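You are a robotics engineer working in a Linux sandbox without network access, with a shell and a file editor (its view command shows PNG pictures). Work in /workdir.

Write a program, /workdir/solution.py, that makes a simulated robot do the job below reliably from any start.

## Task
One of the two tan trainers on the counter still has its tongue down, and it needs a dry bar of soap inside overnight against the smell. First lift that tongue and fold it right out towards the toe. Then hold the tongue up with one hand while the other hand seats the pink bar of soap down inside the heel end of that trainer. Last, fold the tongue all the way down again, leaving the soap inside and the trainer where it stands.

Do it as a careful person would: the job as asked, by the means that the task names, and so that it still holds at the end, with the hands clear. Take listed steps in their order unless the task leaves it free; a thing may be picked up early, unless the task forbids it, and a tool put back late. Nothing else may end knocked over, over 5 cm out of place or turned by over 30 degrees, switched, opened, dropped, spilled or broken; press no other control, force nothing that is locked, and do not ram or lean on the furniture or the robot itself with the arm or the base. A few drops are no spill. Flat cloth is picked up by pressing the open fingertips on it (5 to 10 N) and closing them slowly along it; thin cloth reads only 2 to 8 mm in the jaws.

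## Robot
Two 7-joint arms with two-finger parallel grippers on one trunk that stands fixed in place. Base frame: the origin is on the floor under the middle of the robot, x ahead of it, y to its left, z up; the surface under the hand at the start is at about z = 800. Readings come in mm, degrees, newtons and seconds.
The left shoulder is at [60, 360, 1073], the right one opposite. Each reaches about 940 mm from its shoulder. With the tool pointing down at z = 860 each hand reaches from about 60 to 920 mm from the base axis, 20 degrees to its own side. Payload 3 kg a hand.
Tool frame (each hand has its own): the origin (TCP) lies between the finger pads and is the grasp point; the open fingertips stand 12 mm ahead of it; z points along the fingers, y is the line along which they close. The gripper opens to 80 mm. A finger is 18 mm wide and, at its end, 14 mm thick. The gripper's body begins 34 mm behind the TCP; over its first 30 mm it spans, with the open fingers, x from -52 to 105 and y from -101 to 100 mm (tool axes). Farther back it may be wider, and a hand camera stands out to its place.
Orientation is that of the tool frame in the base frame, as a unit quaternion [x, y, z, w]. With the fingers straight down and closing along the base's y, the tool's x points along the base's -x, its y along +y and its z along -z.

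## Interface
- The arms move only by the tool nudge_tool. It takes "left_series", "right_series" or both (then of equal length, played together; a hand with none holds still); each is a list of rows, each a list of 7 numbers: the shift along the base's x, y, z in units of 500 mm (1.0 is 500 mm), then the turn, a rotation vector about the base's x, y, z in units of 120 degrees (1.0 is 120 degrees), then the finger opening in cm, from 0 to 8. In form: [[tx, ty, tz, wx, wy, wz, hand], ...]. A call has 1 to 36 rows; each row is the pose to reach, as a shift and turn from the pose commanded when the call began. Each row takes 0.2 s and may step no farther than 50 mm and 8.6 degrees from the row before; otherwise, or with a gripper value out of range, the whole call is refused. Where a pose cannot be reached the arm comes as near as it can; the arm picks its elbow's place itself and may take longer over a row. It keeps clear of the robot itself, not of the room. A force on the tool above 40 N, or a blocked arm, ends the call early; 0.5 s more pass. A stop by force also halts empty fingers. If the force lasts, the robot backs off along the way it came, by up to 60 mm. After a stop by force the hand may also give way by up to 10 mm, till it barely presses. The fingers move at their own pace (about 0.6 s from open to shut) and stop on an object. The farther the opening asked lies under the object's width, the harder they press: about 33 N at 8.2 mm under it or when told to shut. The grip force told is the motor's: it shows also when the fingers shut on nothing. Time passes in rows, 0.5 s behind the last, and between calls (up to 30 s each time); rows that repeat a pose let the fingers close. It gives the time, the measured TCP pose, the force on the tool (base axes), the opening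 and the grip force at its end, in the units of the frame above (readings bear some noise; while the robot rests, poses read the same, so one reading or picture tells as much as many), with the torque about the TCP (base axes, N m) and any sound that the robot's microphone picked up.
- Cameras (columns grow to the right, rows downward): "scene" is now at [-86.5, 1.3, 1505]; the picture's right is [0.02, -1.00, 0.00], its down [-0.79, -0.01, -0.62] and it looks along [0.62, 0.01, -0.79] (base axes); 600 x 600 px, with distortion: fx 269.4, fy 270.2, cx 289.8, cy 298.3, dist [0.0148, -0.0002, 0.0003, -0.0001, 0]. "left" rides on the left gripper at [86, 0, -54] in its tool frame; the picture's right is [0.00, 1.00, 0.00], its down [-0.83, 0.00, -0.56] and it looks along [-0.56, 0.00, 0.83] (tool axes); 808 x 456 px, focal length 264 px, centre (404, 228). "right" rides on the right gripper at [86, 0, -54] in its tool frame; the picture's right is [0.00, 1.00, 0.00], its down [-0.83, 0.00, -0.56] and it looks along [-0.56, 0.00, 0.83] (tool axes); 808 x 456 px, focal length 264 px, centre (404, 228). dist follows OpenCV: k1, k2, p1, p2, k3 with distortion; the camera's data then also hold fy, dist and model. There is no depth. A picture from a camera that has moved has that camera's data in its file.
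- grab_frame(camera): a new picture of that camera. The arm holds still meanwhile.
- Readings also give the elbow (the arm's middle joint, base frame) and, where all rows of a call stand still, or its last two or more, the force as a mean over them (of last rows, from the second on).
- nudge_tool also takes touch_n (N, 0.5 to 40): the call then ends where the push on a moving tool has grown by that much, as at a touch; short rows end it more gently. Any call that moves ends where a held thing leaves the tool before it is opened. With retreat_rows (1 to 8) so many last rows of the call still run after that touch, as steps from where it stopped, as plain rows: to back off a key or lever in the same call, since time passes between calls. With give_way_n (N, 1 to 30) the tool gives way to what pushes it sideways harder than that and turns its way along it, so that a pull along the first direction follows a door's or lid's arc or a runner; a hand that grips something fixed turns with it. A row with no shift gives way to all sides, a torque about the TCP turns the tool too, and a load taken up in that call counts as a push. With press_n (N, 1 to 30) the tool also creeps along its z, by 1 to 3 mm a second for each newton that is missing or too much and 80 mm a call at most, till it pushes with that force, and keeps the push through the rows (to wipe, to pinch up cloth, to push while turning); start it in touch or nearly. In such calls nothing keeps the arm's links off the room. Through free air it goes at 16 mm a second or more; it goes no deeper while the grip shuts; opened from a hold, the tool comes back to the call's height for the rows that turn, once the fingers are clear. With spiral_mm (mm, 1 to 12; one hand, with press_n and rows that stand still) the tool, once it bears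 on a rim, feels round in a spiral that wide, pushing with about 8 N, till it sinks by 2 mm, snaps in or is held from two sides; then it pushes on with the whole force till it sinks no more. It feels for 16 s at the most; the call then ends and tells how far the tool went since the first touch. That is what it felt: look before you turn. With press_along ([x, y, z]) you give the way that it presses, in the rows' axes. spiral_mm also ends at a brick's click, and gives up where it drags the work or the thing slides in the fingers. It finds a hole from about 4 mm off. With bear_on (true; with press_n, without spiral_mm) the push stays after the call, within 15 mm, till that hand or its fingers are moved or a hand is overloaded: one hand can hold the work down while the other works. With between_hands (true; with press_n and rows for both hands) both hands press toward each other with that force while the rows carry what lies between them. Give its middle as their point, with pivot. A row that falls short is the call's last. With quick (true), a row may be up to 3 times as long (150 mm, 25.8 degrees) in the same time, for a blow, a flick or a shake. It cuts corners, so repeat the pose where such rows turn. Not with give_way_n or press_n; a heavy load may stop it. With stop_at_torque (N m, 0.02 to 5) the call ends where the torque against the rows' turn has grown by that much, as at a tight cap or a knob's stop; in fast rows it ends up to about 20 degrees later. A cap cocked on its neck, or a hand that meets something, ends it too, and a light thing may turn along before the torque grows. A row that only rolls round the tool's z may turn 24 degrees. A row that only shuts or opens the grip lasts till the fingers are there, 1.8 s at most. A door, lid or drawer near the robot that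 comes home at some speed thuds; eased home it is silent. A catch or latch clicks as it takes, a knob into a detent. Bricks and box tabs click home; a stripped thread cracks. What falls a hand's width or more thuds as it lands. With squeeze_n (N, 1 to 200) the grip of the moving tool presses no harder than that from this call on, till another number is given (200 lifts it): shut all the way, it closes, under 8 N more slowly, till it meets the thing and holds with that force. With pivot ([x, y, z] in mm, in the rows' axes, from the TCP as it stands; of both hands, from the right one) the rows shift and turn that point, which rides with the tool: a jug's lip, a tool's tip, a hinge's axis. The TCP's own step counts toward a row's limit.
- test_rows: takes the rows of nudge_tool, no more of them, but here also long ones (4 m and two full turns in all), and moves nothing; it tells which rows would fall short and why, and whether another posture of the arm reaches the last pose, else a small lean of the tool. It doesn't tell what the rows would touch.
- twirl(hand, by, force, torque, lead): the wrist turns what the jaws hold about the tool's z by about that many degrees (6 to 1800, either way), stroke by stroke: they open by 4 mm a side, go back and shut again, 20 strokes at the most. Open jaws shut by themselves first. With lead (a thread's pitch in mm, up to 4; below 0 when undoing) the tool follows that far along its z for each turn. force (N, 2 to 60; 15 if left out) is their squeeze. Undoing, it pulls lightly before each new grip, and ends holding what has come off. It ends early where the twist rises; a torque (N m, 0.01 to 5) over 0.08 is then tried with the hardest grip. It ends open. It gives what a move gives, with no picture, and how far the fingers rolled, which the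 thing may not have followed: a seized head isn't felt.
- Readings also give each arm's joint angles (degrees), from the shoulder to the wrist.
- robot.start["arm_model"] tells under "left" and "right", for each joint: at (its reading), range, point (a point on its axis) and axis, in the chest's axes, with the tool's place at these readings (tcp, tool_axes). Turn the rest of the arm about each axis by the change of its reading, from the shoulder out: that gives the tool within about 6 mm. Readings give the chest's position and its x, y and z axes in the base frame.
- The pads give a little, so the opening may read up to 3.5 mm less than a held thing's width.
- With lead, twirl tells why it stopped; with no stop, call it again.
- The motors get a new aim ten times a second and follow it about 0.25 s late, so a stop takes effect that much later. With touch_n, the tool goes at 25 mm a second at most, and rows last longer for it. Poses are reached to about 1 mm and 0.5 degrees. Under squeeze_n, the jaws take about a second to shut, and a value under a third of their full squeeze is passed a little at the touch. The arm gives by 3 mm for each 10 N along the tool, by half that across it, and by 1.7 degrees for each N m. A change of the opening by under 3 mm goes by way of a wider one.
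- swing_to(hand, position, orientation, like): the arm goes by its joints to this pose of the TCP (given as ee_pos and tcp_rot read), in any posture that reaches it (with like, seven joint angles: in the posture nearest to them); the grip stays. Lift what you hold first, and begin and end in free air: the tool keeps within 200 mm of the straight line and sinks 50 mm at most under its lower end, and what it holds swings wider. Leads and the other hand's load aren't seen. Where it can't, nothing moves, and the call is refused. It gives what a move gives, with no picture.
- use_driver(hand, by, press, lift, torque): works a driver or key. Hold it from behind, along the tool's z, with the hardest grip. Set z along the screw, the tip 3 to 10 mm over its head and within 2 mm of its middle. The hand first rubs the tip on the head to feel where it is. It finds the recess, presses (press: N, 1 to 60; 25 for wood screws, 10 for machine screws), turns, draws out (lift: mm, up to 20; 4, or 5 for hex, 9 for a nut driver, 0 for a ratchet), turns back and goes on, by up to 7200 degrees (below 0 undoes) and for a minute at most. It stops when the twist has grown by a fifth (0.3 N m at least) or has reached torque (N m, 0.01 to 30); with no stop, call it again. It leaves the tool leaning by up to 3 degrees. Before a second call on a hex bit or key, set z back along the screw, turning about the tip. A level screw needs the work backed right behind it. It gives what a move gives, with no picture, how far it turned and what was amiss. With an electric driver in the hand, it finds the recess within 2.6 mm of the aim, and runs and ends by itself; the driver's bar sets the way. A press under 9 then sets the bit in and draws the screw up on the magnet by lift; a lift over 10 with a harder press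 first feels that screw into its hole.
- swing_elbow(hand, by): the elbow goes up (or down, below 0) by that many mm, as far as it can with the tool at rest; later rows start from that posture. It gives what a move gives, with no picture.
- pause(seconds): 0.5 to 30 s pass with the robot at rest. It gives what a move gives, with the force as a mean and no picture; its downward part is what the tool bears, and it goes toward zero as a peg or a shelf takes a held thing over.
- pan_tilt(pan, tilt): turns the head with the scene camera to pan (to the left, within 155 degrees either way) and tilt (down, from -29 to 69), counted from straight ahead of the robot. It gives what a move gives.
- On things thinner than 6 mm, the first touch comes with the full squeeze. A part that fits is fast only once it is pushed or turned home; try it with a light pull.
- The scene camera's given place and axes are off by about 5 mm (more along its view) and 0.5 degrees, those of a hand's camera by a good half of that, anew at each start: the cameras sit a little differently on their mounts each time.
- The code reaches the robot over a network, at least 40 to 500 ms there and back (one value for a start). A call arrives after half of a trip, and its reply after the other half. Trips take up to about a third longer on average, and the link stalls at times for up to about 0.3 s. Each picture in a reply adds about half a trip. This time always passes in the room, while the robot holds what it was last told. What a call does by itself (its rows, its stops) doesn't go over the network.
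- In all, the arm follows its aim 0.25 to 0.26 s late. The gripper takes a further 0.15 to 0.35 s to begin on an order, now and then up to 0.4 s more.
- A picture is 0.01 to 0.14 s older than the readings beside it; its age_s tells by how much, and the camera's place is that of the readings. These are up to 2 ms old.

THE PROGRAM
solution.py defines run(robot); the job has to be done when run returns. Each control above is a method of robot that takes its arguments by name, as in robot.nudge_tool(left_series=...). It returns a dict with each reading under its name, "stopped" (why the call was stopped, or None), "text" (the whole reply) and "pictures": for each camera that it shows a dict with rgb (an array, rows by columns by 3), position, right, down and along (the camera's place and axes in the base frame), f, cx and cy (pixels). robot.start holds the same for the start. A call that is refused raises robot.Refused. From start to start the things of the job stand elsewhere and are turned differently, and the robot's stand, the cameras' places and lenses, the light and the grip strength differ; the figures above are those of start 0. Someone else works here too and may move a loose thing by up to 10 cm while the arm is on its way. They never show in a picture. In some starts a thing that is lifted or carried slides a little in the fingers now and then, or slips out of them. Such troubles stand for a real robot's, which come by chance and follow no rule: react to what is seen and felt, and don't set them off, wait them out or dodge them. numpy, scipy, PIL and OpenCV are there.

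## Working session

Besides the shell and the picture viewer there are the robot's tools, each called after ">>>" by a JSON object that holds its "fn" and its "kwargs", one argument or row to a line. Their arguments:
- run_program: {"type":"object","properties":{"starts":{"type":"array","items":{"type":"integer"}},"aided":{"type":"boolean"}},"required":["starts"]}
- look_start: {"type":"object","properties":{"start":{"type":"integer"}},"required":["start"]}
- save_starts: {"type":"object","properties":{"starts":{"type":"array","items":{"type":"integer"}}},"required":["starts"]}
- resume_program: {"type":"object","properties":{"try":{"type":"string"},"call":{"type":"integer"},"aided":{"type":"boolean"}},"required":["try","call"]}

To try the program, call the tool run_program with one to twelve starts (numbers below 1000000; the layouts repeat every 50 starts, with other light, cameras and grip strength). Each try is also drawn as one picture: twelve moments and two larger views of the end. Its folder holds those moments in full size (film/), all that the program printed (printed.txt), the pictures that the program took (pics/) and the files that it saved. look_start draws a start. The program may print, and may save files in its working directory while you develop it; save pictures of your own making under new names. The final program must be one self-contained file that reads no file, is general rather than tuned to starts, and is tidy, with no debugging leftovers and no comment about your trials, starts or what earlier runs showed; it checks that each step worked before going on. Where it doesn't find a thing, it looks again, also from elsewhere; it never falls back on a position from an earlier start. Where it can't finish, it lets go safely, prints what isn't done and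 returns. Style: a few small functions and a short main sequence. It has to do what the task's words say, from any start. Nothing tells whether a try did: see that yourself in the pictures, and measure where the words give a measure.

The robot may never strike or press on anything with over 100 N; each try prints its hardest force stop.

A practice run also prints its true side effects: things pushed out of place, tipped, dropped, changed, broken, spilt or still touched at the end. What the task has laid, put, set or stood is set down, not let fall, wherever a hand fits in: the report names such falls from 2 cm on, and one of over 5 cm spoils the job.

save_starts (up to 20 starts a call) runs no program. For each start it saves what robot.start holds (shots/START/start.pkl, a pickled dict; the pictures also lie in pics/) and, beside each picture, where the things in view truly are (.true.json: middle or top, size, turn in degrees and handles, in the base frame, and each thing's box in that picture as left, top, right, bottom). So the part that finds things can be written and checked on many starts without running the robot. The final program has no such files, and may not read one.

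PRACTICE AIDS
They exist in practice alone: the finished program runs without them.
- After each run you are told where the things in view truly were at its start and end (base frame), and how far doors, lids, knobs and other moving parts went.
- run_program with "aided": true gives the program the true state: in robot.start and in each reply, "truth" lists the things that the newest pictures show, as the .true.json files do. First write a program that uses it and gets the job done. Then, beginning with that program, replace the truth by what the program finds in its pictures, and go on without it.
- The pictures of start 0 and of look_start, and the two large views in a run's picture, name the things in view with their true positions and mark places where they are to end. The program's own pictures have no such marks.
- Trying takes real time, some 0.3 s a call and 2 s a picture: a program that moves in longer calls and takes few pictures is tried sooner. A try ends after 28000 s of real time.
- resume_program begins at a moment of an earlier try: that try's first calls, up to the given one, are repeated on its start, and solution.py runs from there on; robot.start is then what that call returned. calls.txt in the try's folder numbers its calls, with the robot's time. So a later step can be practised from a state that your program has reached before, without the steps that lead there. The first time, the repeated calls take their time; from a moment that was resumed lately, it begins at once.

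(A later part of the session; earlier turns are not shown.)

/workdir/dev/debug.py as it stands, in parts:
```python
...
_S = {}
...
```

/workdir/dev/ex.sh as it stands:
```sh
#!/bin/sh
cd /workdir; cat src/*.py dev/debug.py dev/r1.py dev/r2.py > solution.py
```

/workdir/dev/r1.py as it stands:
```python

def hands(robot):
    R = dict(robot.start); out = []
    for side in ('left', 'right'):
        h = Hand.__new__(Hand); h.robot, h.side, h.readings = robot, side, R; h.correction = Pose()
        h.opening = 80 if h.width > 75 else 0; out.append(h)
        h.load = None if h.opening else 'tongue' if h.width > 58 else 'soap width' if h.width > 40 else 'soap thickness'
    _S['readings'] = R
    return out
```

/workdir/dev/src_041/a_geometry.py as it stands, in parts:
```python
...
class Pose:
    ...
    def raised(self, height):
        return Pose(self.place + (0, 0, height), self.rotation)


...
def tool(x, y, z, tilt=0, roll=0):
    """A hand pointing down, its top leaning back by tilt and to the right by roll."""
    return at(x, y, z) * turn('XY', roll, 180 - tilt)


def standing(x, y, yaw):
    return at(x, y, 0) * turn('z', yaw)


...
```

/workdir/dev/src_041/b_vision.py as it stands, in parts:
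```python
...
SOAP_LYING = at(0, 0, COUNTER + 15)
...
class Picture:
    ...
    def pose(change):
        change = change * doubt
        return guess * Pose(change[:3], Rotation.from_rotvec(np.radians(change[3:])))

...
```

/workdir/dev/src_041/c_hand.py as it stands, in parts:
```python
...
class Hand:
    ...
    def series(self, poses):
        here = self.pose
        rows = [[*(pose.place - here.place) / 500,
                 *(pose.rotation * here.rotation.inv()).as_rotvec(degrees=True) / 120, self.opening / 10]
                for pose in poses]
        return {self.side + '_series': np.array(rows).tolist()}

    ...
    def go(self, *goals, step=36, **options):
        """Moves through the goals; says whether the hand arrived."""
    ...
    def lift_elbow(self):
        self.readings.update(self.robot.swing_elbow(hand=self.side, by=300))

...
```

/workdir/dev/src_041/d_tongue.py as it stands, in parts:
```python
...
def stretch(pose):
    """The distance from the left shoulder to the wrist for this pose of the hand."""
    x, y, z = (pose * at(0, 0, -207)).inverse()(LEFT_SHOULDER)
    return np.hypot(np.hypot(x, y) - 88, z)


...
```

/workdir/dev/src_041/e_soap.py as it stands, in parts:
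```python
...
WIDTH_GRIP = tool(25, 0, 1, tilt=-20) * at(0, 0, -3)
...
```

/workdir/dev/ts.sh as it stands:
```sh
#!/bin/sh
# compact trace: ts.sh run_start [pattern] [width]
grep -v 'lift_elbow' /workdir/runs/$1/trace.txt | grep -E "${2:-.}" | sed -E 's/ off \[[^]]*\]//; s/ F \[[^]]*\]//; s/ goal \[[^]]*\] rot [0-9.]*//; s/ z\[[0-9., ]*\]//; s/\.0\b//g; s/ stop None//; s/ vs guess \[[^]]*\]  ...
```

```bash
cd /workdir && rm -rf dev/src_041 && cp -r src dev/src_041; echo 58; dev/ts.sh 041_start58 'go |RAISED|grip|lower|feel right' 170 | head -18; echo 83; dev/ts.sh 041_start83 'fit_trainer|feel|grip|lower' 130 | sed 's/| soap.*tongue/| tongue/' | head -30
```

```text
58
 25 grip left tongue -> 68
 68 grip left soap width -> 53
 73 go right False at [-389,-356,1123] w 45 stop stopped in row 3 (left hand): the held thing left the tool | soap [-296,-265,815] y124 t11 tongue 151 [-1,0]
 hand_over RAISED Failed stopped in row 3 (left hand): the held thing left the tool
 87 let_go done | soap [-296,-265,815] y124 t11 tongue 151 [-1,0]
 100 pick_grip None for [451,-236,815] yaw 124
 116 feel right False at [-298,-267,845] w 12 | soap [-297,-264,815] y124 t11 tongue 151 [-1,0]
 121 go right True at [-290,-160,844] w 12 | soap [-283,-157,815] y121 t2 tongue 151 [-1,0]
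 144 grip left soap width -> 53
 158 feel right True at [-309,-182,998] w 45 | soap [-315,-171,989] y-147 t42 tongue 151 [-1,0]
 161 grip right soap thickness -> 28
 183 grip left tongue -> 65
 191 feel right True at [-137,-8,951] w 28 | soap [-143,-6,936] y-169 t85 tongue 152 [-1,1]
 199 feel right False at [-139,-1,891] w 28 | soap [-145,1,877] y-169 t86 tongue 152 [-1,1]
 204 lower_soap done | soap [-149,3,864] y-171 t95 tongue 152 [-1,-0]
 212 feel right False at [-141,-3,905] w 4 | soap [-148,4,864] y-172 t96 tongue 152 [-1,0]
 220 feel right False at [-142,11,908] w 3 | soap [-148,4,864] y-172 t95 tongue 152 [-1,0]
 226 go right True at [-141,-20,903] w 4 | soap [-145,-9,851] y-180 t6 tongue 152 [-1,0]
83
 15 fit_trainer [660,122,0] yaw 8 angle 0 | tongue -0 [-0,0]
 23 feel left True at [-87,-0,914] w 80 | tongue -0 [-0,0]
 27 grip left tongue -> 67
 46 fit_trainer [661,123,0] yaw 8 angle 151 | tongue 151 [-0,-0]
 48 fit_trainer [661,123,0] yaw 8 angle 151 | tongue 151 [-0,-0]
 69 feel left True at [-279,-180,818] w 79 | tongue 151 [-0,-0]
 72 grip left soap width -> 52
 88 feel right True at [-268,-189,998] w 46 | tongue 151 [-0,-0]
 91 grip right soap thickness -> 28
 99 fit_trainer [661,123,0] yaw 8 angle 151 | tongue 151 [-0,-0]
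 108 feel left True at [88,-0,915] w 79 | tongue 151 [-0,-0]
 112 grip left tongue -> 65
 123 feel right True at [-141,-8,950] w 28 | tongue 151 [-0,-0]
 135 feel right False at [-142,-0,890] w 28 | tongue 151 [-0,-1]
 140 lower_soap done | tongue 151 [-0,-1]
 148 feel right False at [-141,-3,906] w 4 | tongue 151 [-0,-1]
 156 feel right False at [-142,11,908] w 4 | tongue 151 [-0,-1]
 174 feel right False at [-137,-7,880] w 4 | tongue 151 [-0,-1]
 188 feel right False at [-141,0,881] w 4 | tongue 151 [-0,-1]
 216 fit_trainer [661,122,0] yaw 8 angle 151 | tongue 151 [-0,-0]
 219 fit_trainer [661,122,0] yaw 8 angle 151 | tongue 151 [-0,-0]
 228 feel left True at [87,-1,911] w 80 | tongue 151 [-0,-0]
 231 grip left tongue -> 67
 249 fit_trainer [668,124,0] yaw 8 angle 5 | tongue 5 [-0,-1]
 260 feel left False at [-86,0,927] w 11 | tongue -0 [-0,-1]
 263 fit_trainer [668,123,0] yaw 8 angle 0 | tongue -0 [-0,-0]
```

```bash
cd /workdir && dev/ts.sh 041_start92 '' 140 | sed 's/ tongue [0-9]* \[.*$//' | sed -n '/open_tongue/,$p' | head -48
```

```text
 47 open_tongue done | soap [-273,-196,815] y129 t0
 49 fit_trainer [712,22,0] yaw 7 angle 152 | soap [-274,-195,815] y129 t0
 49 soap_in_trainer None | soap [-274,-195,815] y129 t0
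 57 fit_soap [-265,-197,815] yaw 131 misfit 0 | soap [-274,-195,815] y129 t0
 57 pick_grip None for [476,-209,815] yaw 130
 57 fit_soap [-266,-197,815] yaw 131 misfit 0 | soap [-274,-195,815] y129 t0
 63 fit_soap [-274,-195,815] yaw 128 misfit 0 | soap [-274,-195,815] y129 t0
 74 feel right False at [-276,-198,844] w 11 | soap [-274,-195,815] y129 t0
 77 go right True at [-290,-161,844] w 11 | soap [-283,-158,815] y128 t0
 84 drag_soap done | soap [-283,-158,815] y128 t0
 84 fit_soap [-275,-159,815] yaw 127 misfit 0 | soap [-283,-158,815] y128 t0
 84 pick_grip None for [462,-173,815] yaw 127
 84 fit_soap [-275,-159,815] yaw 128 misfit 0 | soap [-283,-158,815] y128 t0
 90 fit_soap [-283,-157,815] yaw 127 misfit 0 | soap [-283,-158,815] y128 t0
 101 feel right False at [-284,-160,844] w 12 | soap [-284,-158,815] y127 t0
 103 go right True at [-290,-160,844] w 12 | soap [-287,-156,815] y127 t11
 110 drag_soap done | soap [-287,-155,815] y127 t11
 110 fit_soap [-279,-157,815] yaw 127 misfit 0 | soap [-287,-155,815] y127 t11
 110 pick_grip None for [457,-172,815] yaw 127
 110 fit_soap [-279,-157,815] yaw 127 misfit 0 | soap [-287,-155,815] y127 t11
 116 fit_soap [-288,-155,815] yaw 127 misfit 0 | soap [-287,-155,815] y127 t11
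 126 feel right False at [-289,-158,844] w 12 | soap [-288,-155,815] y127 t11
 129 go right True at [-290,-160,844] w 12 | soap [-289,-158,815] y124 t11
 136 drag_soap done | soap [-289,-158,815] y124 t11
 136 fit_soap [-280,-160,815] yaw 124 misfit 0 | soap [-289,-158,815] y124 t11
 136 pick_grip None for [456,-174,815] yaw 124
 136 fit_soap [-280,-160,815] yaw 124 misfit 0 | soap [-289,-158,815] y124 t11
 142 fit_soap [-289,-158,815] yaw 124 misfit 0 | soap [-289,-158,815] y124 t11
 152 feel right False at [-291,-159,845] w 12 | soap [-289,-158,815] y124 t11
 155 go right True at [-290,-161,844] w 12 | soap [-289,-158,815] y124 t11
 161 drag_soap done | soap [-289,-158,815] y124 t11
 161 fit_soap [-280,-159,815] yaw 124 misfit 0 | soap [-289,-158,815] y124 t11
 161 pick_grip None for [456,-173,815] yaw 124
 161 fit_soap [-280,-159,815] yaw 124 misfit 0 | soap [-289,-158,815] y124 t11
 168 fit_soap [-289,-157,815] yaw 123 misfit 0 | soap [-289,-158,815] y124 t11
 178 feel right False at [-291,-158,845] w 11 | soap [-288,-158,815] y124 t11
 181 go right True at [-289,-160,844] w 11 | soap [-286,-156,815] y124 t11
 187 drag_soap done | soap [-286,-156,815] y124 t11
 187 fit_soap [-278,-158,815] yaw 124 misfit 0 | soap [-286,-156,815] y124 t11
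 187 pick_grip None for [458,-172,815] yaw 124
 187 fit_soap [-278,-158,815] yaw 124 misfit 0 | soap [-286,-156,815] y124 t11
 194 fit_soap [-287,-156,815] yaw 123 misfit 0 | soap [-286,-156,815] y124 t11
 204 feel right False at [-289,-158,845] w 12 | soap [-286,-156,815] y124 t11
 206 go right True at [-290,-161,844] w 12 | soap [-288,-158,815] y123 t11
 213 drag_soap done | soap [-288,-158,815] y123 t11
 213 fit_soap [-279,-159,815] yaw 123 misfit 0 | soap [-288,-158,815] y123 t11
 213 pick_grip None for [457,-174,815] yaw 123
 213 fit_soap [-279,-159,815] yaw 123 misfit 0 | soap [-288,-158,815] y123 t11
```

```bash
cd /workdir && grep -n "limit" runs/041_start58/trace.txt | cut -c1-330; dev/ts.sh 041_start58 'feel|go |grip' 120 | sed 's/ tongue [0-9]* \[.*$//' | sed -n '4,9p;18,30p'; awk '$2>105 && $2<112' runs/041_start92/calls.txt; cat > dev/r2.py <<'E'

def run(robot):
    left,right=hands(robot); _S['left'],_S['right']=left,right
    shoe=_S['shoe']=standing(712,22,7.5)
    for spot in ((370,-340,1130),(300,-420,1130)):
        right.go(tool(*spot)); right.lift_elbow(); print(spot,right.pose.place,right.readings['right_elbow'],right.readings['right_joint angles'])
        for x,y in ((457,-173),(476,-214),(451,-236),(380,-214)):
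            out=[]
            for yaw in (-105,-90,-70,-55,-30,0,40,80,100):
                grip=standing(x,y,yaw)*SOAP_LYING*WIDTH_GRIP
                t=robot.test_rows(**left.series([grip.raised(180),grip.raised(130),grip]))['text']
                out.append(f"{yaw}:{'ok' if 'every row is in reach' in t else 'arm' if 'other arm' in t else 'X'}{'' if stretch(grip.raised(140))<711 else '(far)'}")
                if yaw==-55 and x==457: keep=t
            print(x,y,*out)
        print(keep[:300])
E
dev/ex.sh
```

```text
 68 grip left soap width -> 53
 73 go right False at [-389,-356,1123] w 45 stop stopped in row 3 (left hand): the held thing left the tool | soap [-296
 87 let_go done | soap [-296,-265,815] y124 t11
 100 pick_grip None for [451,-236,815] yaw 124
 116 feel right False at [-298,-267,845] w 12 | soap [-297,-264,815] y124 t11
 121 go right True at [-290,-160,844] w 12 | soap [-283,-157,815] y121 t2
 212 feel right False at [-141,-3,905] w 4 | soap [-148,4,864] y-172 t96
 220 feel right False at [-142,11,908] w 3 | soap [-148,4,864] y-172 t95
 226 go right True at [-141,-20,903] w 4 | soap [-145,-9,851] y-180 t6
 236 feel right False at [-137,-6,880] w 4 | soap [-144,-9,851] y-180 t5
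 239 go right True at [-143,-1,880] w 4 | soap [-149,-5,851] y180 t7
 249 feel right False at [-141,0,881] w 4 | soap [-150,-6,851] y180 t5
 271 let_go done | soap [-150,-6,851] y179 t5
 284 feel left True at [86,-0,911] w 79 | soap [-149,-4,851] y179 t5
 288 grip left tongue -> 66
 314 feel left False at [-84,-0,926] w 12 | soap [-149,-4,851] y179 t5 tongue -0 [-1,1]
69 106.0 s swing_elbow
70 108.7 s nudge_tool
71 109.7 s swing_elbow
72 110.8 s pan_tilt
73 111.0 s grab_frame
74 111.5 s test_rows
```

```bash
cd /workdir && cat dev/r2.py && cat dev/ex.sh && cat build.sh && wc -l src/*
```

```text
def run(robot):
    left,right=hands(robot); _S['left'],_S['right']=left,right
    shoe=_S['shoe']=standing(712,22,7.5)
    for spot in ((370,-340,1130),(300,-420,1130)):
        right.go(tool(*spot)); right.lift_elbow(); print(spot,right.pose.place,right.readings['right_elbow'],right.readings['right_joint angles'])
        for x,y in ((457,-173),(476,-214),(451,-236),(380,-214)):
            out=[]
            for yaw in (-105,-90,-70,-55,-30,0,40,80,100):
                grip=standing(x,y,yaw)*SOAP_LYING*WIDTH_GRIP
                t=robot.test_rows(**left.series([grip.raised(180),grip.raised(130),grip]))['text']
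                out.append(f"{yaw}:{'ok' if 'every row is in reach' in t else 'arm' if 'other arm' in t else 'X'}{'' if stretch(grip.raised(140))<711 else '(far)'}")
                if yaw==-55 and x==457: keep=t
            print(x,y,*out)
        print(keep[:300])
#!/bin/sh
cd /workdir; cat src/*.py dev/debug.py dev/r1.py dev/r2.py > solution.py
#!/bin/sh
# build.sh [debug]
cd /workdir; cat src/*.py > solution.py; [ "$1" = debug ] && cat dev/debug.py >> solution.py; python -m py_compile solution.py && echo built
   89 src/a_geometry.py
  213 src/b_vision.py
  113 src/c_hand.py
  116 src/d_tongue.py
  249 src/e_soap.py
   23 src/f_main.py
  803 total
```

>>> {"fn": "resume_program", "kwargs": {
  "try": "041_start92",
  "call": 71,
  "aided": true
}}

```text
start 92: the program ran to its end; ended at 127 s after 76 calls; force stops 0; side effects: none; picture: runs/042_start92/film.png
truly, at the start (base frame, mm): right shoe tongue middle [652.0, 15.0, 904.0], turned to -0.0 degrees (shut 0.0, open 160.0); bar of soap middle [468.0, -209.0, 815.0], turned 129.0 degrees; inside of the right trainer top [645.0, 11.0, 836.0], turned 8.0 degrees; toothbrush middle [688.0, 288.0, 863.0], turned 51.0 degrees; tile cleaner bottle trigger middle [847.0, -356.0, 1025.0], turned to -0.0 degrees (shut 0.0, open 20.0); left shoe tongue middle [786.0, 164.0, 892.0], turned to 159.7 degrees (shut 0.0, open 160.0); clear plastic box middle [697.0, 287.0, 830.0], turned -78.0 degrees; spray switch middle [799.0, 587.0, 1125.0], turned to -0.0 degrees (shut 0.0, open 22.0); left tan trainer middle [661.0, 142.0, 861.0], turned 10.0 degrees; spray head middle [819.0, 583.0, 1105.0], turned to 0.0 degrees (shut -25.0, open 30.0); clear lid middle [696.0, 291.0, 802.0],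 turned -78.0 degrees; bottle cap middle [904.0, 76.0, 1028.0], turned -140.0 degrees; shoelace middle [583.0, -241.0, 802.0]; dial middle [720.0, -400.0, 848.0], turned to 0.0 degrees (shut 0.0, open 355.0); shoelace middle [582.0, -385.0, 802.0]; bottle cap middle [992.0, 117.0, 1118.0], turned -125.0 degrees
truly, at the end (base frame, mm): right shoe tongue middle [771.0, 31.0, 900.0], turned to 152.3 degrees (shut 0.0, open 160.0); bar of soap middle [446.0, -169.0, 815.0], turned 128.0 degrees; inside of the right trainer top [646.0, 11.0, 836.0], turned 8.0 degrees; dryer door middle [596.0, -656.0, 1022.0], turned to 0.0 degrees (shut 0.0, open 115.0); shoelace middle [582.0, -385.0, 802.0]; toothbrush middle [688.0, 288.0, 863.0], turned 51.0 degrees; dark grey rag middle [539.0, 665.0, 807.0]
truly, parts that move: right shoe tongue turns from 0 (shut) to 160 (open) degrees: -0 at the start, -0 to 159.9 on the way, 152.3 at the end; tile cleaner bottle trigger turns from 0 (shut) to 20 (open) degrees: -0 at the start, -0 to -0 on the way, -0 at the end; left shoe tongue turns from 0 (shut) to 160 (open) degrees: 159.7 at the start, 159.7 to 159.7 on the way, 159.7 at the end; spray switch turns from 0 (shut) to 22 (open) degrees: -0 at the start, -0 to -0 on the way, -0 at the end; spray head turns from -25 (shut) to 30 (open) degrees: 0 at the start, 0 to 0 on the way, 0 at the end; dial turns from 0 (shut) to 355 (open) degrees: 0 at the start, 0 to 0 on the way, 0 at the end; dryer door turns from 0 (shut) to 115 (open) degrees: 0 at the start, 0 to 0 on the way, 0 at the end
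(370, -340, 1130) [ 369.9 -339.5 1129.2] [-109.9, -310.0, 1346.4] [-10.9, -47.0, 11.6, 150.2, 8.7, 76.4, -5.2]
457 -173 -105:arm -90:arm -70:arm -55:arm -30:ok 0:ok 40:ok 80:ok 100:ok
476 -214 -105:arm -90:arm(far) -70:arm(far) -55:arm(far) -30:X(far) 0:ok 40:ok 80:ok 100:ok
451 -236 -105:arm -90:arm(far) -70:arm(far) -55:arm(far) -30:arm(far) 0:ok 40:ok 80:ok 100:ok
380 -214 -105:arm -90:arm -70:arm -55:arm -30:arm 0:ok 40:ok 80:ok 100:ok
left hand would fall short: row 1 (row 1: the arm would meet the other arm; short by 12.0 mm and 1.0 degrees; another posture of the arm reaches the last pose)
(300, -420, 1130) [ 298.1 -419.1 1127.9] [-162.8, -294.0, 1299.5] [-16.0, -60.4, 1.4, 157.6, 1.3, 82.8, -15.3]
457 -173 -105:ok -90:ok -70:ok -55:ok -30:ok 0:ok 40:ok 80:ok 100:ok
476 -214 -105:ok -90:ok(far) -70:X(far) -55:X(far) -30:X(far) 0:ok 40:ok 80:ok 100:ok
451 -236 -105:arm -90:arm(far) -70:X(far) -55:X(far) -30:X(far) 0:ok 40:ok 80:ok 100:ok
380 -214 -105:arm -90:ok -70:ok -55:ok -30:ok 0:ok 40:ok 80:ok 100:ok
every row is in reach
```

```bash
cd /workdir && cat src/a_geometry.py src/b_vision.py
```

```text
"""Fold a trainer's tongue out, seat the bar of soap in its heel and fold the tongue back.

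The trainer's collar is too narrow for fingers that hold the bar across its width. So the left
hand picks the bar up and passes it to the right hand, which takes it across its thickness,
stands it on edge on the footbed and tips it flat there. Lengths are in mm, angles in degrees.
"""
import itertools

import cv2
import numpy as np
from scipy.optimize import least_squares
from scipy.spatial.transform import Rotation


class Failed(Exception):
    """A step did not work and cannot be made to."""


# ---------------------------------------------------------------- geometry

class Pose:
    """A place and a rotation. Poses chain with *, and calling one maps points."""

    def __init__(self, place=(0, 0, 0), rotation=None):
        self.place = np.array(place, float)
        self.rotation = Rotation.identity() if rotation is None else rotation

    def __mul__(self, other):
        return Pose(self(other.place), self.rotation * other.rotation)

    def __call__(self, points):
        return np.asarray(points, float) @ self.rotation.as_matrix().T + self.place

    @property
    def yaw(self):
        x, y, _ = self.rotation.apply((1, 0, 0))
        return np.degrees(np.arctan2(y, x))

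    def inverse(self):
        return Pose(-self.rotation.inv().apply(self.place), self.rotation.inv())

    def raised(self, height):
        return Pose(self.place + (0, 0, height), self.rotation)


def at(x, y, z):
    return Pose((x, y, z))


def turn(axes, *angles):
    return Pose(rotation=Rotation.from_euler(axes, angles if len(axes) > 1 else angles[0], degrees=True))


def tool(x, y, z, tilt=0, roll=0):
    """A hand pointing down, its top leaning back by tilt and to the right by roll."""
    return at(x, y, z) * turn('XY', roll, 180 - tilt)


def standing(x, y, yaw):
    return at(x, y, 0) * turn('z', yaw)


def stood(points, stands):
    """The points as they lie for each (x, y, yaw) of stands."""
    x, y, yaw = np.asarray(stands, float).T[..., None]
    cos, sin = np.cos(np.radians(yaw)), np.sin(np.radians(yaw))
    u, v, z = points.T
    return np.stack([x + cos * u - sin * v, y + sin * u + cos * v, z + 0 * x], axis=-1)


def grid(*axes):
    return np.array(list(itertools.product(*axes)), float)


def near(a, b, distance, angle):
    return (np.linalg.norm(a.place - b.place) < distance
            and np.degrees((a.rotation * b.rotation.inv()).magnitude()) < angle)


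def way(corners, step):
    """Poses along straight lines through the corners, at most step mm and 7 degrees apart."""
    poses = []
    for a, b in zip(corners, corners[1:]):
        shift, spin = b.place - a.place, (b.rotation * a.rotation.inv()).as_rotvec()
        count = 1 + int(max(np.linalg.norm(shift) / step, np.degrees(np.linalg.norm(spin)) / 7))
        poses += [Pose(a.place + shift * part, Rotation.from_rotvec(spin * part) * a.rotation)
                  for part in np.arange(1, count + 1) / count]
    return poses


# ---------------------------------------------------------------- what the things look like

COUNTER, FOOTBED = 800, 836

# The trainer's frame: x towards the toe, y to the left, the origin under the tongue's hinge.
HINGE = at(0, 0, 888)
COLLAR = at(-140, -3, 0)
# Outlines run with their brighter side to the left.
COLLAR_LINES = [
    [(-173, -28.5, 897), (-191.6, -16.7, 909), (-197.3, -10.7, 919), (-199.6, -1.9, 920),
     (-196.8, 6.1, 918.5), (-190.4, 12.2, 908), (-174, 22.4, 898.6)],
    [(-198, -26, 906), (-206, -15, 917.6), (-209, -1.3, 922.7), (-204, 13.7, 921), (-192.3, 24.3, 913.8)],
    [(-110, -30.3, 904.6), (-126, -38.5, 906.3)], [(-126.3, 32.7, 906.3), (-110, 24.6, 904.6)]]
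TONGUE_LINES = [
    [(-107.5, 22.7, 909.6), (-110.4, 16.1, 911), (-110.3, -16.4, 910.7), (-106.6, -27.9, 910.4)],
    [(-98, -32.1, 910), (-76, -34.5, 904.5), (-51.3, -31.5, 904.4), (-38.7, -29.3, 905), (-10, -25.7, 892)],
    [(-10, 25.5, 892.4), (-31.4, 28.7, 901.7), (-46.3, 31.2, 904.6), (-85.5, 33.4, 910.8), (-98, 32, 911)]]
# With the tongue lifted, the gap between the eyelets and the label under the tongue show instead.
GAP_LINES = [
    [(-24.1, -21.3, 889.6), (-40.5, -22, 894.3), (-65.6, -27.4, 898.4), (-95, -27.9, 900.4), (-107.6, -29.4, 904.6)],
    [(-108.4, 24.9, 902.2), (-94.7, 22.1, 900.2), (-63.7, 21.9, 893.6), (-36, 17.6, 886.4), (-23.7, 17.3, 888.4)]]
LABEL_LINE = [(-77.5, -7.6, 904.2), (-98.3, -6.9, 906.6), (-98.8, 19.6, 905.8), (-78, 19.4, 903.8), (-77.5, -7.6, 904.2)]
# Spots on and round one half of a trainer with its tongue down, each with its brightness.
TRAINER_SHADES = np.array([
    (-95, 0, 914, .8), (-95, 20, 913, .7), (-70, 0, 911, .7), (-70, 20, 910, .7), (-45, 0, 905, .7),
    (-45, 18, 904, .7), (-22, 10, 897, .7), (-122, 0, 905, .2), (-122, 16, 905, .2), (-145, 0, 905, .2),
    (-145, 20, 905, .2), (-168, 8, 905, .3), (-140, 46, 908, .8), (-162, 37, 903, .5), (-122, 35, 906, .6),
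    (-10, 34, 875, .5), (-45, 42, 870, .4), (-208, 0, 890, .6), (-212, 0, 858, .3), (-208, 20, 860, .3),
    (-220, 0, 820, .7), (-212, 26, 820, .7), (-250, 0, 800, .8), (-245, 40, 800, .8), (-215, 66, 800, .8)])
# One finger pad of a shut hand, in the tool's frame.
PAD_LINE = np.array([(7.7, 3, 11.2), (7.8, 9.6, 11.2), (9.4, 8.9, -4.1), (-11.4, 7.1, -5.7), (-11.6, .5, -5.8)])


def rounded_box(half, corner, edge):
    round_, up = grid(np.linspace(.01, 6.23, 72), np.linspace(-1.5, 1.5, 16)).T
    radius = corner - edge + edge * np.cos(up)
    return np.column_stack([np.sign(np.cos(round_)) * (half[0] - corner) + radius * np.cos(round_),
                            np.sign(np.sin(round_)) * (half[1] - corner) + radius * np.sin(round_),
                            np.sign(up) * (half[2] - edge) + edge * np.sin(up)])


# The soap's frame: x along its length, z through its thickness, the origin in its middle.
SOAP_SKIN = rounded_box((43.5, 27.5, 14.5), 23, 10)
SOAP_LYING = at(0, 0, COUNTER + 15)


# ---------------------------------------------------------------- seeing

class Picture:
    def __init__(self, data, correction=Pose()):
        self.rgb = data['rgb'].astype(np.float32)
        grey = self.rgb.mean(axis=2)
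        self.grey = grey / np.percentile(grey, 85)
        self.blurred = {}
        axes = np.column_stack([data['right'], data['down'], data['along']])
        self.camera = Pose(data['position'], Rotation.from_matrix(axes)) * correction
        self.focal = np.array([data['f'], data.get('fy', data['f'])])
        self.centre = np.array([data['cx'], data['cy']])
        self.bend = data['dist'][0] if 'dist' in data else 0

    def project(self, points):
        local = self.camera.inverse()(points)
        flat = local[..., :2] / np.maximum(local[..., 2:], 1)
        return self.centre + self.focal * flat * (1 + self.bend * (flat ** 2).sum(-1, keepdims=True))

    def onto_level(self, pixels, height):
        rays = self.camera.rotation.apply(np.c_[(pixels - self.centre) / self.focal, np.ones(len(pixels))])
        return self.camera.place + rays * (height - self.camera.place[2]) / np.minimum(rays[:, 2:], -.01)

    def shade(self, pixels, blur):
        if blur not in self.blurred:
            self.blurred[blur] = cv2.GaussianBlur(self.grey, (0, 0), blur)
        return cv2.remap(self.blurred[blur], pixels.astype(np.float32), None, cv2.INTER_LINEAR,
                         borderMode=cv2.BORDER_REPLICATE)

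    def contrast(self, ends, width):
        """How much brighter the picture is on the left of each set of line pieces than on the right."""
        first, last = np.split(self.project(ends), 2, axis=-2)
        across = (last - first)[..., ::-1] * (1, -1)
        across *= width / np.maximum(np.linalg.norm(across, axis=-1, keepdims=True), 1e-6)
        middle = (first + last) / 2
        return np.tanh(2 * (self.shade(middle + across, .7 * width) - self.shade(middle - across, .7 * width))).mean(-1)


def pieces(lines, length):
    """Cuts lines into short pieces; gives all their first ends, then all their last ends."""
    cuts = [np.linspace(a, b, 2 + int(np.linalg.norm(np.subtract(b, a)) / length))
            for line in lines for a, b in zip(line, line[1:])]
    return np.vstack([cut[:-1] for cut in cuts] + [cut[1:] for cut in cuts])


def climb(score, best, step):
    """Looks for the best three numbers on finer and finer grids, with sharper and sharper edges."""
    for scale, width in ((1, 4), (.5, 2.5), (.2, 1.5), (.08, 1.2)):
        tried = best + scale * np.array(step) * grid(*[range(-4, 5)] * 3)
        scores = score(tried, width)
        best = tried[scores.argmax()]
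    return best, scores.max()


def camera_correction(picture, hand, opening):
    """The shift of a hand's camera on its mount, from where the finger pads appear."""
    pad = PAD_LINE + (0, opening / 2, 0)
    ends = hand(pieces([pad, pad[::-1] * (1, -1, 1)], 1.5))
    shift, score = climb(lambda tried, width: picture.contrast(ends - tried[:, None], width), np.zeros(3), (2, 2, 2))
    return Pose(picture.camera.rotation.inv().apply(shift)) if score > .2 else Pose()


def spot_trainer(picture):
    """Roughly where a trainer stands with its tongue down, or None."""
    spots = np.vstack([TRAINER_SHADES, TRAINER_SHADES[TRAINER_SHADES[:, 1] > 0] * (1, -1, 1, 1)])
    wanted = spots[:, 3] - spots[:, 3].mean()
    stands = grid(range(480, 920, 8), range(-250, 350, 8), range(-48, 61, 6))
    scores = []
    for some in np.array_split(stands, 8):
        seen = picture.shade(picture.project(stood(spots[:, :3], some)), 1.2)
        seen -= seen.mean(axis=1, keepdims=True)
        scores += list(seen @ wanted / np.linalg.norm(wanted) / np.sqrt((seen ** 2).sum(axis=1) + .1))
    return standing(*stands[np.argmax(scores)]) if max(scores) > .84 else None


def tongue_angle(picture, shoe):
    """How far the tongue is folded out: from its label if that shows, else from its upper face."""
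    def best(lines, angles, play):
        ends = HINGE.inverse()(pieces(lines, 4))
        folded = np.array([(HINGE * turn('y', angle))(ends) for angle in angles])
        scores = np.max([picture.contrast(shoe(folded + (0, v, 0)), 1.5) for v in range(-play, play + 1)], axis=0)
        return angles[scores.argmax()], scores.max()

    angle, score = best([LABEL_LINE], range(45, 164), play=8)
    return angle if score > .46 else best(TONGUE_LINES, range(-2, 45), play=0)[0]


def fit_trainer(picture, guess):
    """The pose of the trainer that stands within 110 mm of the guess and its tongue's angle, or None."""
    def fit(lines, start):
        ends = pieces(lines, 4) - COLLAR.place
        best, score = climb(lambda tried, width: picture.contrast(frame(stood(ends, tried)), width), start, (2, 2, 1.5))
        return best, frame * standing(*best) * COLLAR.inverse(), score

    frame = guess * COLLAR
    stands = grid(range(-108, 109, 4), range(-108, 109, 4), range(-24, 25, 6))
    stands = stands[np.hypot(stands[:, 0], stands[:, 1]) < 110]
    scores = picture.contrast(frame(stood(pieces(COLLAR_LINES, 10) - COLLAR.place, stands)), 4)
    stand, shoe, _ = fit(COLLAR_LINES, stands[scores.argmax()])
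    angle = tongue_angle(picture, shoe)
    _, shoe, score = fit(COLLAR_LINES + (TONGUE_LINES if angle < 5 else GAP_LINES if angle >= 45 else []), stand)
    return (shoe, tongue_angle(picture, shoe)) if score > .22 else None


def pink_outline(picture):
    """The outline of the largest soap-pink patch, or None."""
    colour = cv2.GaussianBlur(picture.rgb, (0, 0), .8) + 8
    grey = colour.mean(axis=2)
    low, high = np.percentile(grey, (60, 90))
    tint = np.log(colour / np.median(colour[(grey >= low) & (grey <= high)], axis=0))
    red, blue = tint[..., 0] - tint[..., 1], tint[..., 2] - tint[..., 1]
    pink = (red > .18) & (red < .7) & (blue > .1 * red) & (blue < .7 * red)
    outlines = cv2.findContours(pink.astype(np.uint8), cv2.RETR_EXTERNAL, cv2.CHAIN_APPROX_NONE)[0]
    outline = max(outlines, key=cv2.contourArea, default=None)
    return None if outline is None or cv2.contourArea(outline) < 80 else outline[:, 0].astype(float)


def fit_soap(pictures, guess, doubt):
    """The soap's pose and the misfit in pixels. Doubt is how far each shift and turn of the guess may be off."""
    ways = np.array([(np.cos(a), np.sin(a)) for a in np.radians(range(0, 360, 10))]).T
    outlines = [pink_outline(picture) for picture in pictures]
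    if any(outline is None for outline in outlines):
        return guess, np.inf
    extents = [(outline @ ways).max(axis=0) + .3 for outline in outlines]

    def pose(change):
        change = change * doubt
        return guess * Pose(change[:3], Rotation.from_rotvec(np.radians(change[3:])))

    def misfit(change):
        skin = pose(change)(SOAP_SKIN)
        return np.concatenate([(p.project(skin) @ ways).max(axis=0) - e for p, e in zip(pictures, extents)])

    best = least_squares(lambda change: np.r_[misfit(change), 1.5 * change], np.zeros(6), loss='soft_l1').x
    return pose(best), np.median(np.abs(misfit(best)))


def soap_on_counter(picture):
    """The pose of the soap if it is seen whole and lying on the counter, else None."""
    outline = pink_outline(picture)
    if outline is None:
        return None
    flat = picture.onto_level(outline, SOAP_LYING.place[2])[:, :2]
    along = np.linalg.svd(flat - flat.mean(axis=0), full_matrices=False)[2][0]
    guess = standing(*flat.mean(axis=0), np.degrees(np.arctan2(along[1], along[0]))) * SOAP_LYING
    soap, misfit = fit_soap([picture], guess, (30, 30, 0, 0, 0, 60))
    return soap if misfit < 3 else None


def shows_lettering(picture, soap):
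    """Whether the face of the soap that looks along its z bears the lettering."""
    face = grid(np.arange(-12, 12, .25), np.arange(-22, 22, .25), [15]).reshape(96, -1, 3)[..., [1, 0, 2]]
    pixels = picture.project(soap(face))
    grain = picture.shade(pixels, 1) / picture.shade(pixels, 5) - 1
    strips = np.sqrt((grain ** 2).reshape(12, -1).mean(axis=1))
    return strips.max() > 1.8 * np.sort(strips)[2]


def soap_in_trainer(picture, shoe):
    """How far along the trainer the soap lies inside it, or None."""
    outline = pink_outline(picture)
    if outline is None:
        return None
    spots = shoe.inverse()(picture.onto_level(outline, FOOTBED + 22))
    u, v, _ = (spots.min(axis=0) + spots.max(axis=0)) / 2
    return u if -190 < u < 0 and abs(v) < 35 else None
```

```bash
cd /workdir && cat src/c_hand.py src/d_tongue.py
```

```text
# ---------------------------------------------------------------- moving

# The widths that the fingers read on each thing.
WIDTHS = {'tongue': (58, 74), 'soap width': (42, 58), 'soap thickness': (22, 34)}


class Hand:
    """One arm with its gripper and camera. Both hands share the newest readings."""

    def __init__(self, robot, side, readings):
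        self.robot, self.side, self.readings = robot, side, readings
        self.opening, self.load = 80, None
        self.correction = camera_correction(Picture(readings['pictures'][side]), self.pose, self.width)

    @property
    def pose(self):
        return Pose(self.readings[self.side + '_ee_pos'], Rotation.from_quat(self.readings[self.side + '_tcp_rot']))

    @property
    def width(self):
        return self.readings[self.side + '_gripper_width']

    @property
    def force(self):
        return np.array(self.readings[self.side + '_wrist_force'])

    def look(self):
        self.readings.update(self.robot.grab_frame(camera=self.side))
        return Picture(self.readings['pictures'][self.side], self.correction)

    def wait(self, seconds):
        self.readings.update(self.robot.pause(seconds=seconds))

    def series(self, poses):
        here = self.pose
        rows = [[*(pose.place - here.place) / 500,
                 *(pose.rotation * here.rotation.inv()).as_rotvec(degrees=True) / 120, self.opening / 10]
                for pose in poses]
        return {self.side + '_series': np.array(rows).tolist()}

    def reaches(self, *goals):
        return 'every row is in reach' in self.robot.test_rows(**self.series(goals))['text']

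    def go(self, *goals, step=36, **options):
        """Moves through the goals; says whether the hand arrived."""
        poses = way([self.pose, *goals], step)
        for first in range(0, len(poses), 36):
            some = poses[first:first + 36]
            self.readings.update(self.robot.nudge_tool(**self.series(some), **options))
            if self.readings['stopped'] or not ('press_n' in options or near(self.pose, some[-1], 8, 3)):
                return False
        return True

    def move(self, *goals, **options):
        if not self.go(*goals, **options):
            raise Failed(self.readings['stopped'] or f'the {self.side} hand fell short')

    def feel(self, goal, force=4):
        """Moves gently until something is touched; says whether the way was free."""
        self.wait(.5)
        free = self.force
        for _ in range(5):
            before = self.pose
            if self.go(goal, step=4, touch_n=force):
                return True
            self.wait(.5)
            if np.linalg.norm(self.force - free) > .75 * force or near(self.pose, before, 1.5, 1):
                break
        return False

    def set_opening(self, opening, squeeze=200):
        self.opening, self.load = opening, None
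        self.go(self.pose, squeeze_n=squeeze)
        self.wait(1)

    def grip(self, thing, squeeze=200):
        self.set_opening(0, squeeze)
        self.load = thing

    def holds(self, thing):
        narrowest, widest = WIDTHS[thing]
        return self.load == thing and narrowest < self.width < widest

    def check(self, thing):
        if not self.holds(thing):
            raise Failed(f'the {self.side} hand has lost its grip')

    def lift_elbow(self):
        self.readings.update(self.robot.swing_elbow(hand=self.side, by=300))

    def park(self):
        """Takes the empty hand up and out of the way, with the elbow high."""
        if self.load:
            self.set_opening(80)
        if self.pose.place[2] < 1030:
            self.go(self.pose.raised(1040 - self.pose.place[2]))
        self.opening = 80
        spot = tool(370, 420 if self.side == 'left' else -340, 1130)
        if not near(self.pose, spot, 10, 5):
            self.lift_elbow()
            self.go(spot)
            self.lift_elbow()


def survey(robot, left, right):
    """Pictures of the counter from the head and from the parked hands, one at a time."""
    for pan in (0, -20, 20):
        robot.pan_tilt(pan=pan, tilt=50)
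        yield Picture(robot.grab_frame(camera='scene')['pictures']['scene'])
        if pan == 0:
            yield right.look()
            yield left.look()

# ---------------------------------------------------------------- the tongue

LEFT_SHOULDER = np.array([60, 360, 1073])
VIEW = tool(-100, 0, 1020, tilt=-8)
RIGHT_OUT, HELD_UP = 159, 151


def find_trainer(pictures):
    for picture in pictures:
        shoe = spot_trainer(picture)
        if shoe:
            return shoe
    raise Failed('no trainer with its tongue down is in sight')


def inspect_trainer(left, shoe):
    """Looks from above until the trainer is where it was expected; gives its pose and the tongue's angle."""
    view = VIEW
    for _ in range(5):
        left.move(shoe * view)
        found = fit_trainer(left.look(), shoe)
        if found and view is VIEW and near(found[0], shoe, 15, 6):
            return found
        shoe, view = (found[0], VIEW) if found else (shoe, at(-50, 0, 90) * VIEW)
    raise Failed('the trainer cannot be made out from above')


def stretch(pose):
    """The distance from the left shoulder to the wrist for this pose of the hand."""
    x, y, z = (pose * at(0, 0, -207)).inverse()(LEFT_SHOULDER)
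    return np.hypot(np.hypot(x, y) - 88, z)


def upright(poses):
    """The first of these poses that the left arm reaches with a little to spare."""
    return min(poses, key=lambda pose: max(stretch(pose), 711))


def tongue_grip(shoe, angle, roll=0):
    """The left hand's pose for a pinch across the tongue's widest part."""
    spot = (HINGE * turn('y', angle + 15))((-90, 0, 0))
    tilts = range(-6, 40) if roll else np.arange(max(0, angle - 90) / 4, 40)
    return upright(shoe * tool(*spot, tilt, roll) * at(0, 0, -3) for tilt in tilts)


def clear_of(grip):
    return upright(grip * turn('y', -tilt) * at(0, 0, -50) for tilt in range(20))


def pinch_tongue(left, grip):
    left.move(clear_of(grip))
    if left.feel(grip):
        left.grip('tongue', squeeze=6)
    return left.holds('tongue')


def release_tongue(left):
    left.set_opening(80)
    left.go(clear_of(left.pose))


def fold_tongue(left, shoe, angle, *stops):
    """Pinches the tongue, leads it round its hinge to each stop in turn, and looks at what came of it."""
    if pinch_tongue(left, tongue_grip(shoe, angle)):
        for stop in stops:
            while angle != stop and left.holds('tongue'):
                leg = np.clip(stop, angle - 30, angle + 30)
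                left.go(*[tongue_grip(shoe, a) for a in np.linspace(angle, leg, 6)[1:]])
                angle = leg
    release_tongue(left)
    return inspect_trainer(left, shoe)


def open_tongue(left, shoe):
    shoe, angle = inspect_trainer(left, shoe)
    for _ in range(3):
        shoe, angle = fold_tongue(left, shoe, angle, RIGHT_OUT, HELD_UP)
        if angle > HELD_UP - 8:
            return shoe
    raise Failed('the tongue does not fold out')


def hold_tongue(left, shoe):
    """Takes hold of the open tongue, leaning left to leave the other arm room over the heel."""
    for _ in range(3):
        shoe, angle = inspect_trainer(left, shoe)
        left.lift_elbow()
        if angle < HELD_UP - 15:
            shoe = open_tongue(left, shoe)
        elif pinch_tongue(left, tongue_grip(shoe, angle, roll=-15)):
            return shoe
        else:
            release_tongue(left)
    raise Failed('the open tongue cannot be held')


def press_tongue(left, shoe):
    left.opening = 12
    left.move(shoe * tool(-85, 0, 955))
    left.feel(shoe * tool(-85, 0, 918), force=3)
    left.move(shoe * tool(-85, 0, 955))
    left.opening = 80
    return inspect_trainer(left, shoe)


def close_tongue(left, shoe):
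    shoe, angle = inspect_trainer(left, shoe)
    for _ in range(3):
        if angle > 10:
            shoe, angle = fold_tongue(left, shoe, angle, 0)
        if angle <= 10:
            shoe, angle = press_tongue(left, shoe)
        if angle <= 2:
            return shoe
    raise Failed('the tongue does not stay down')
```

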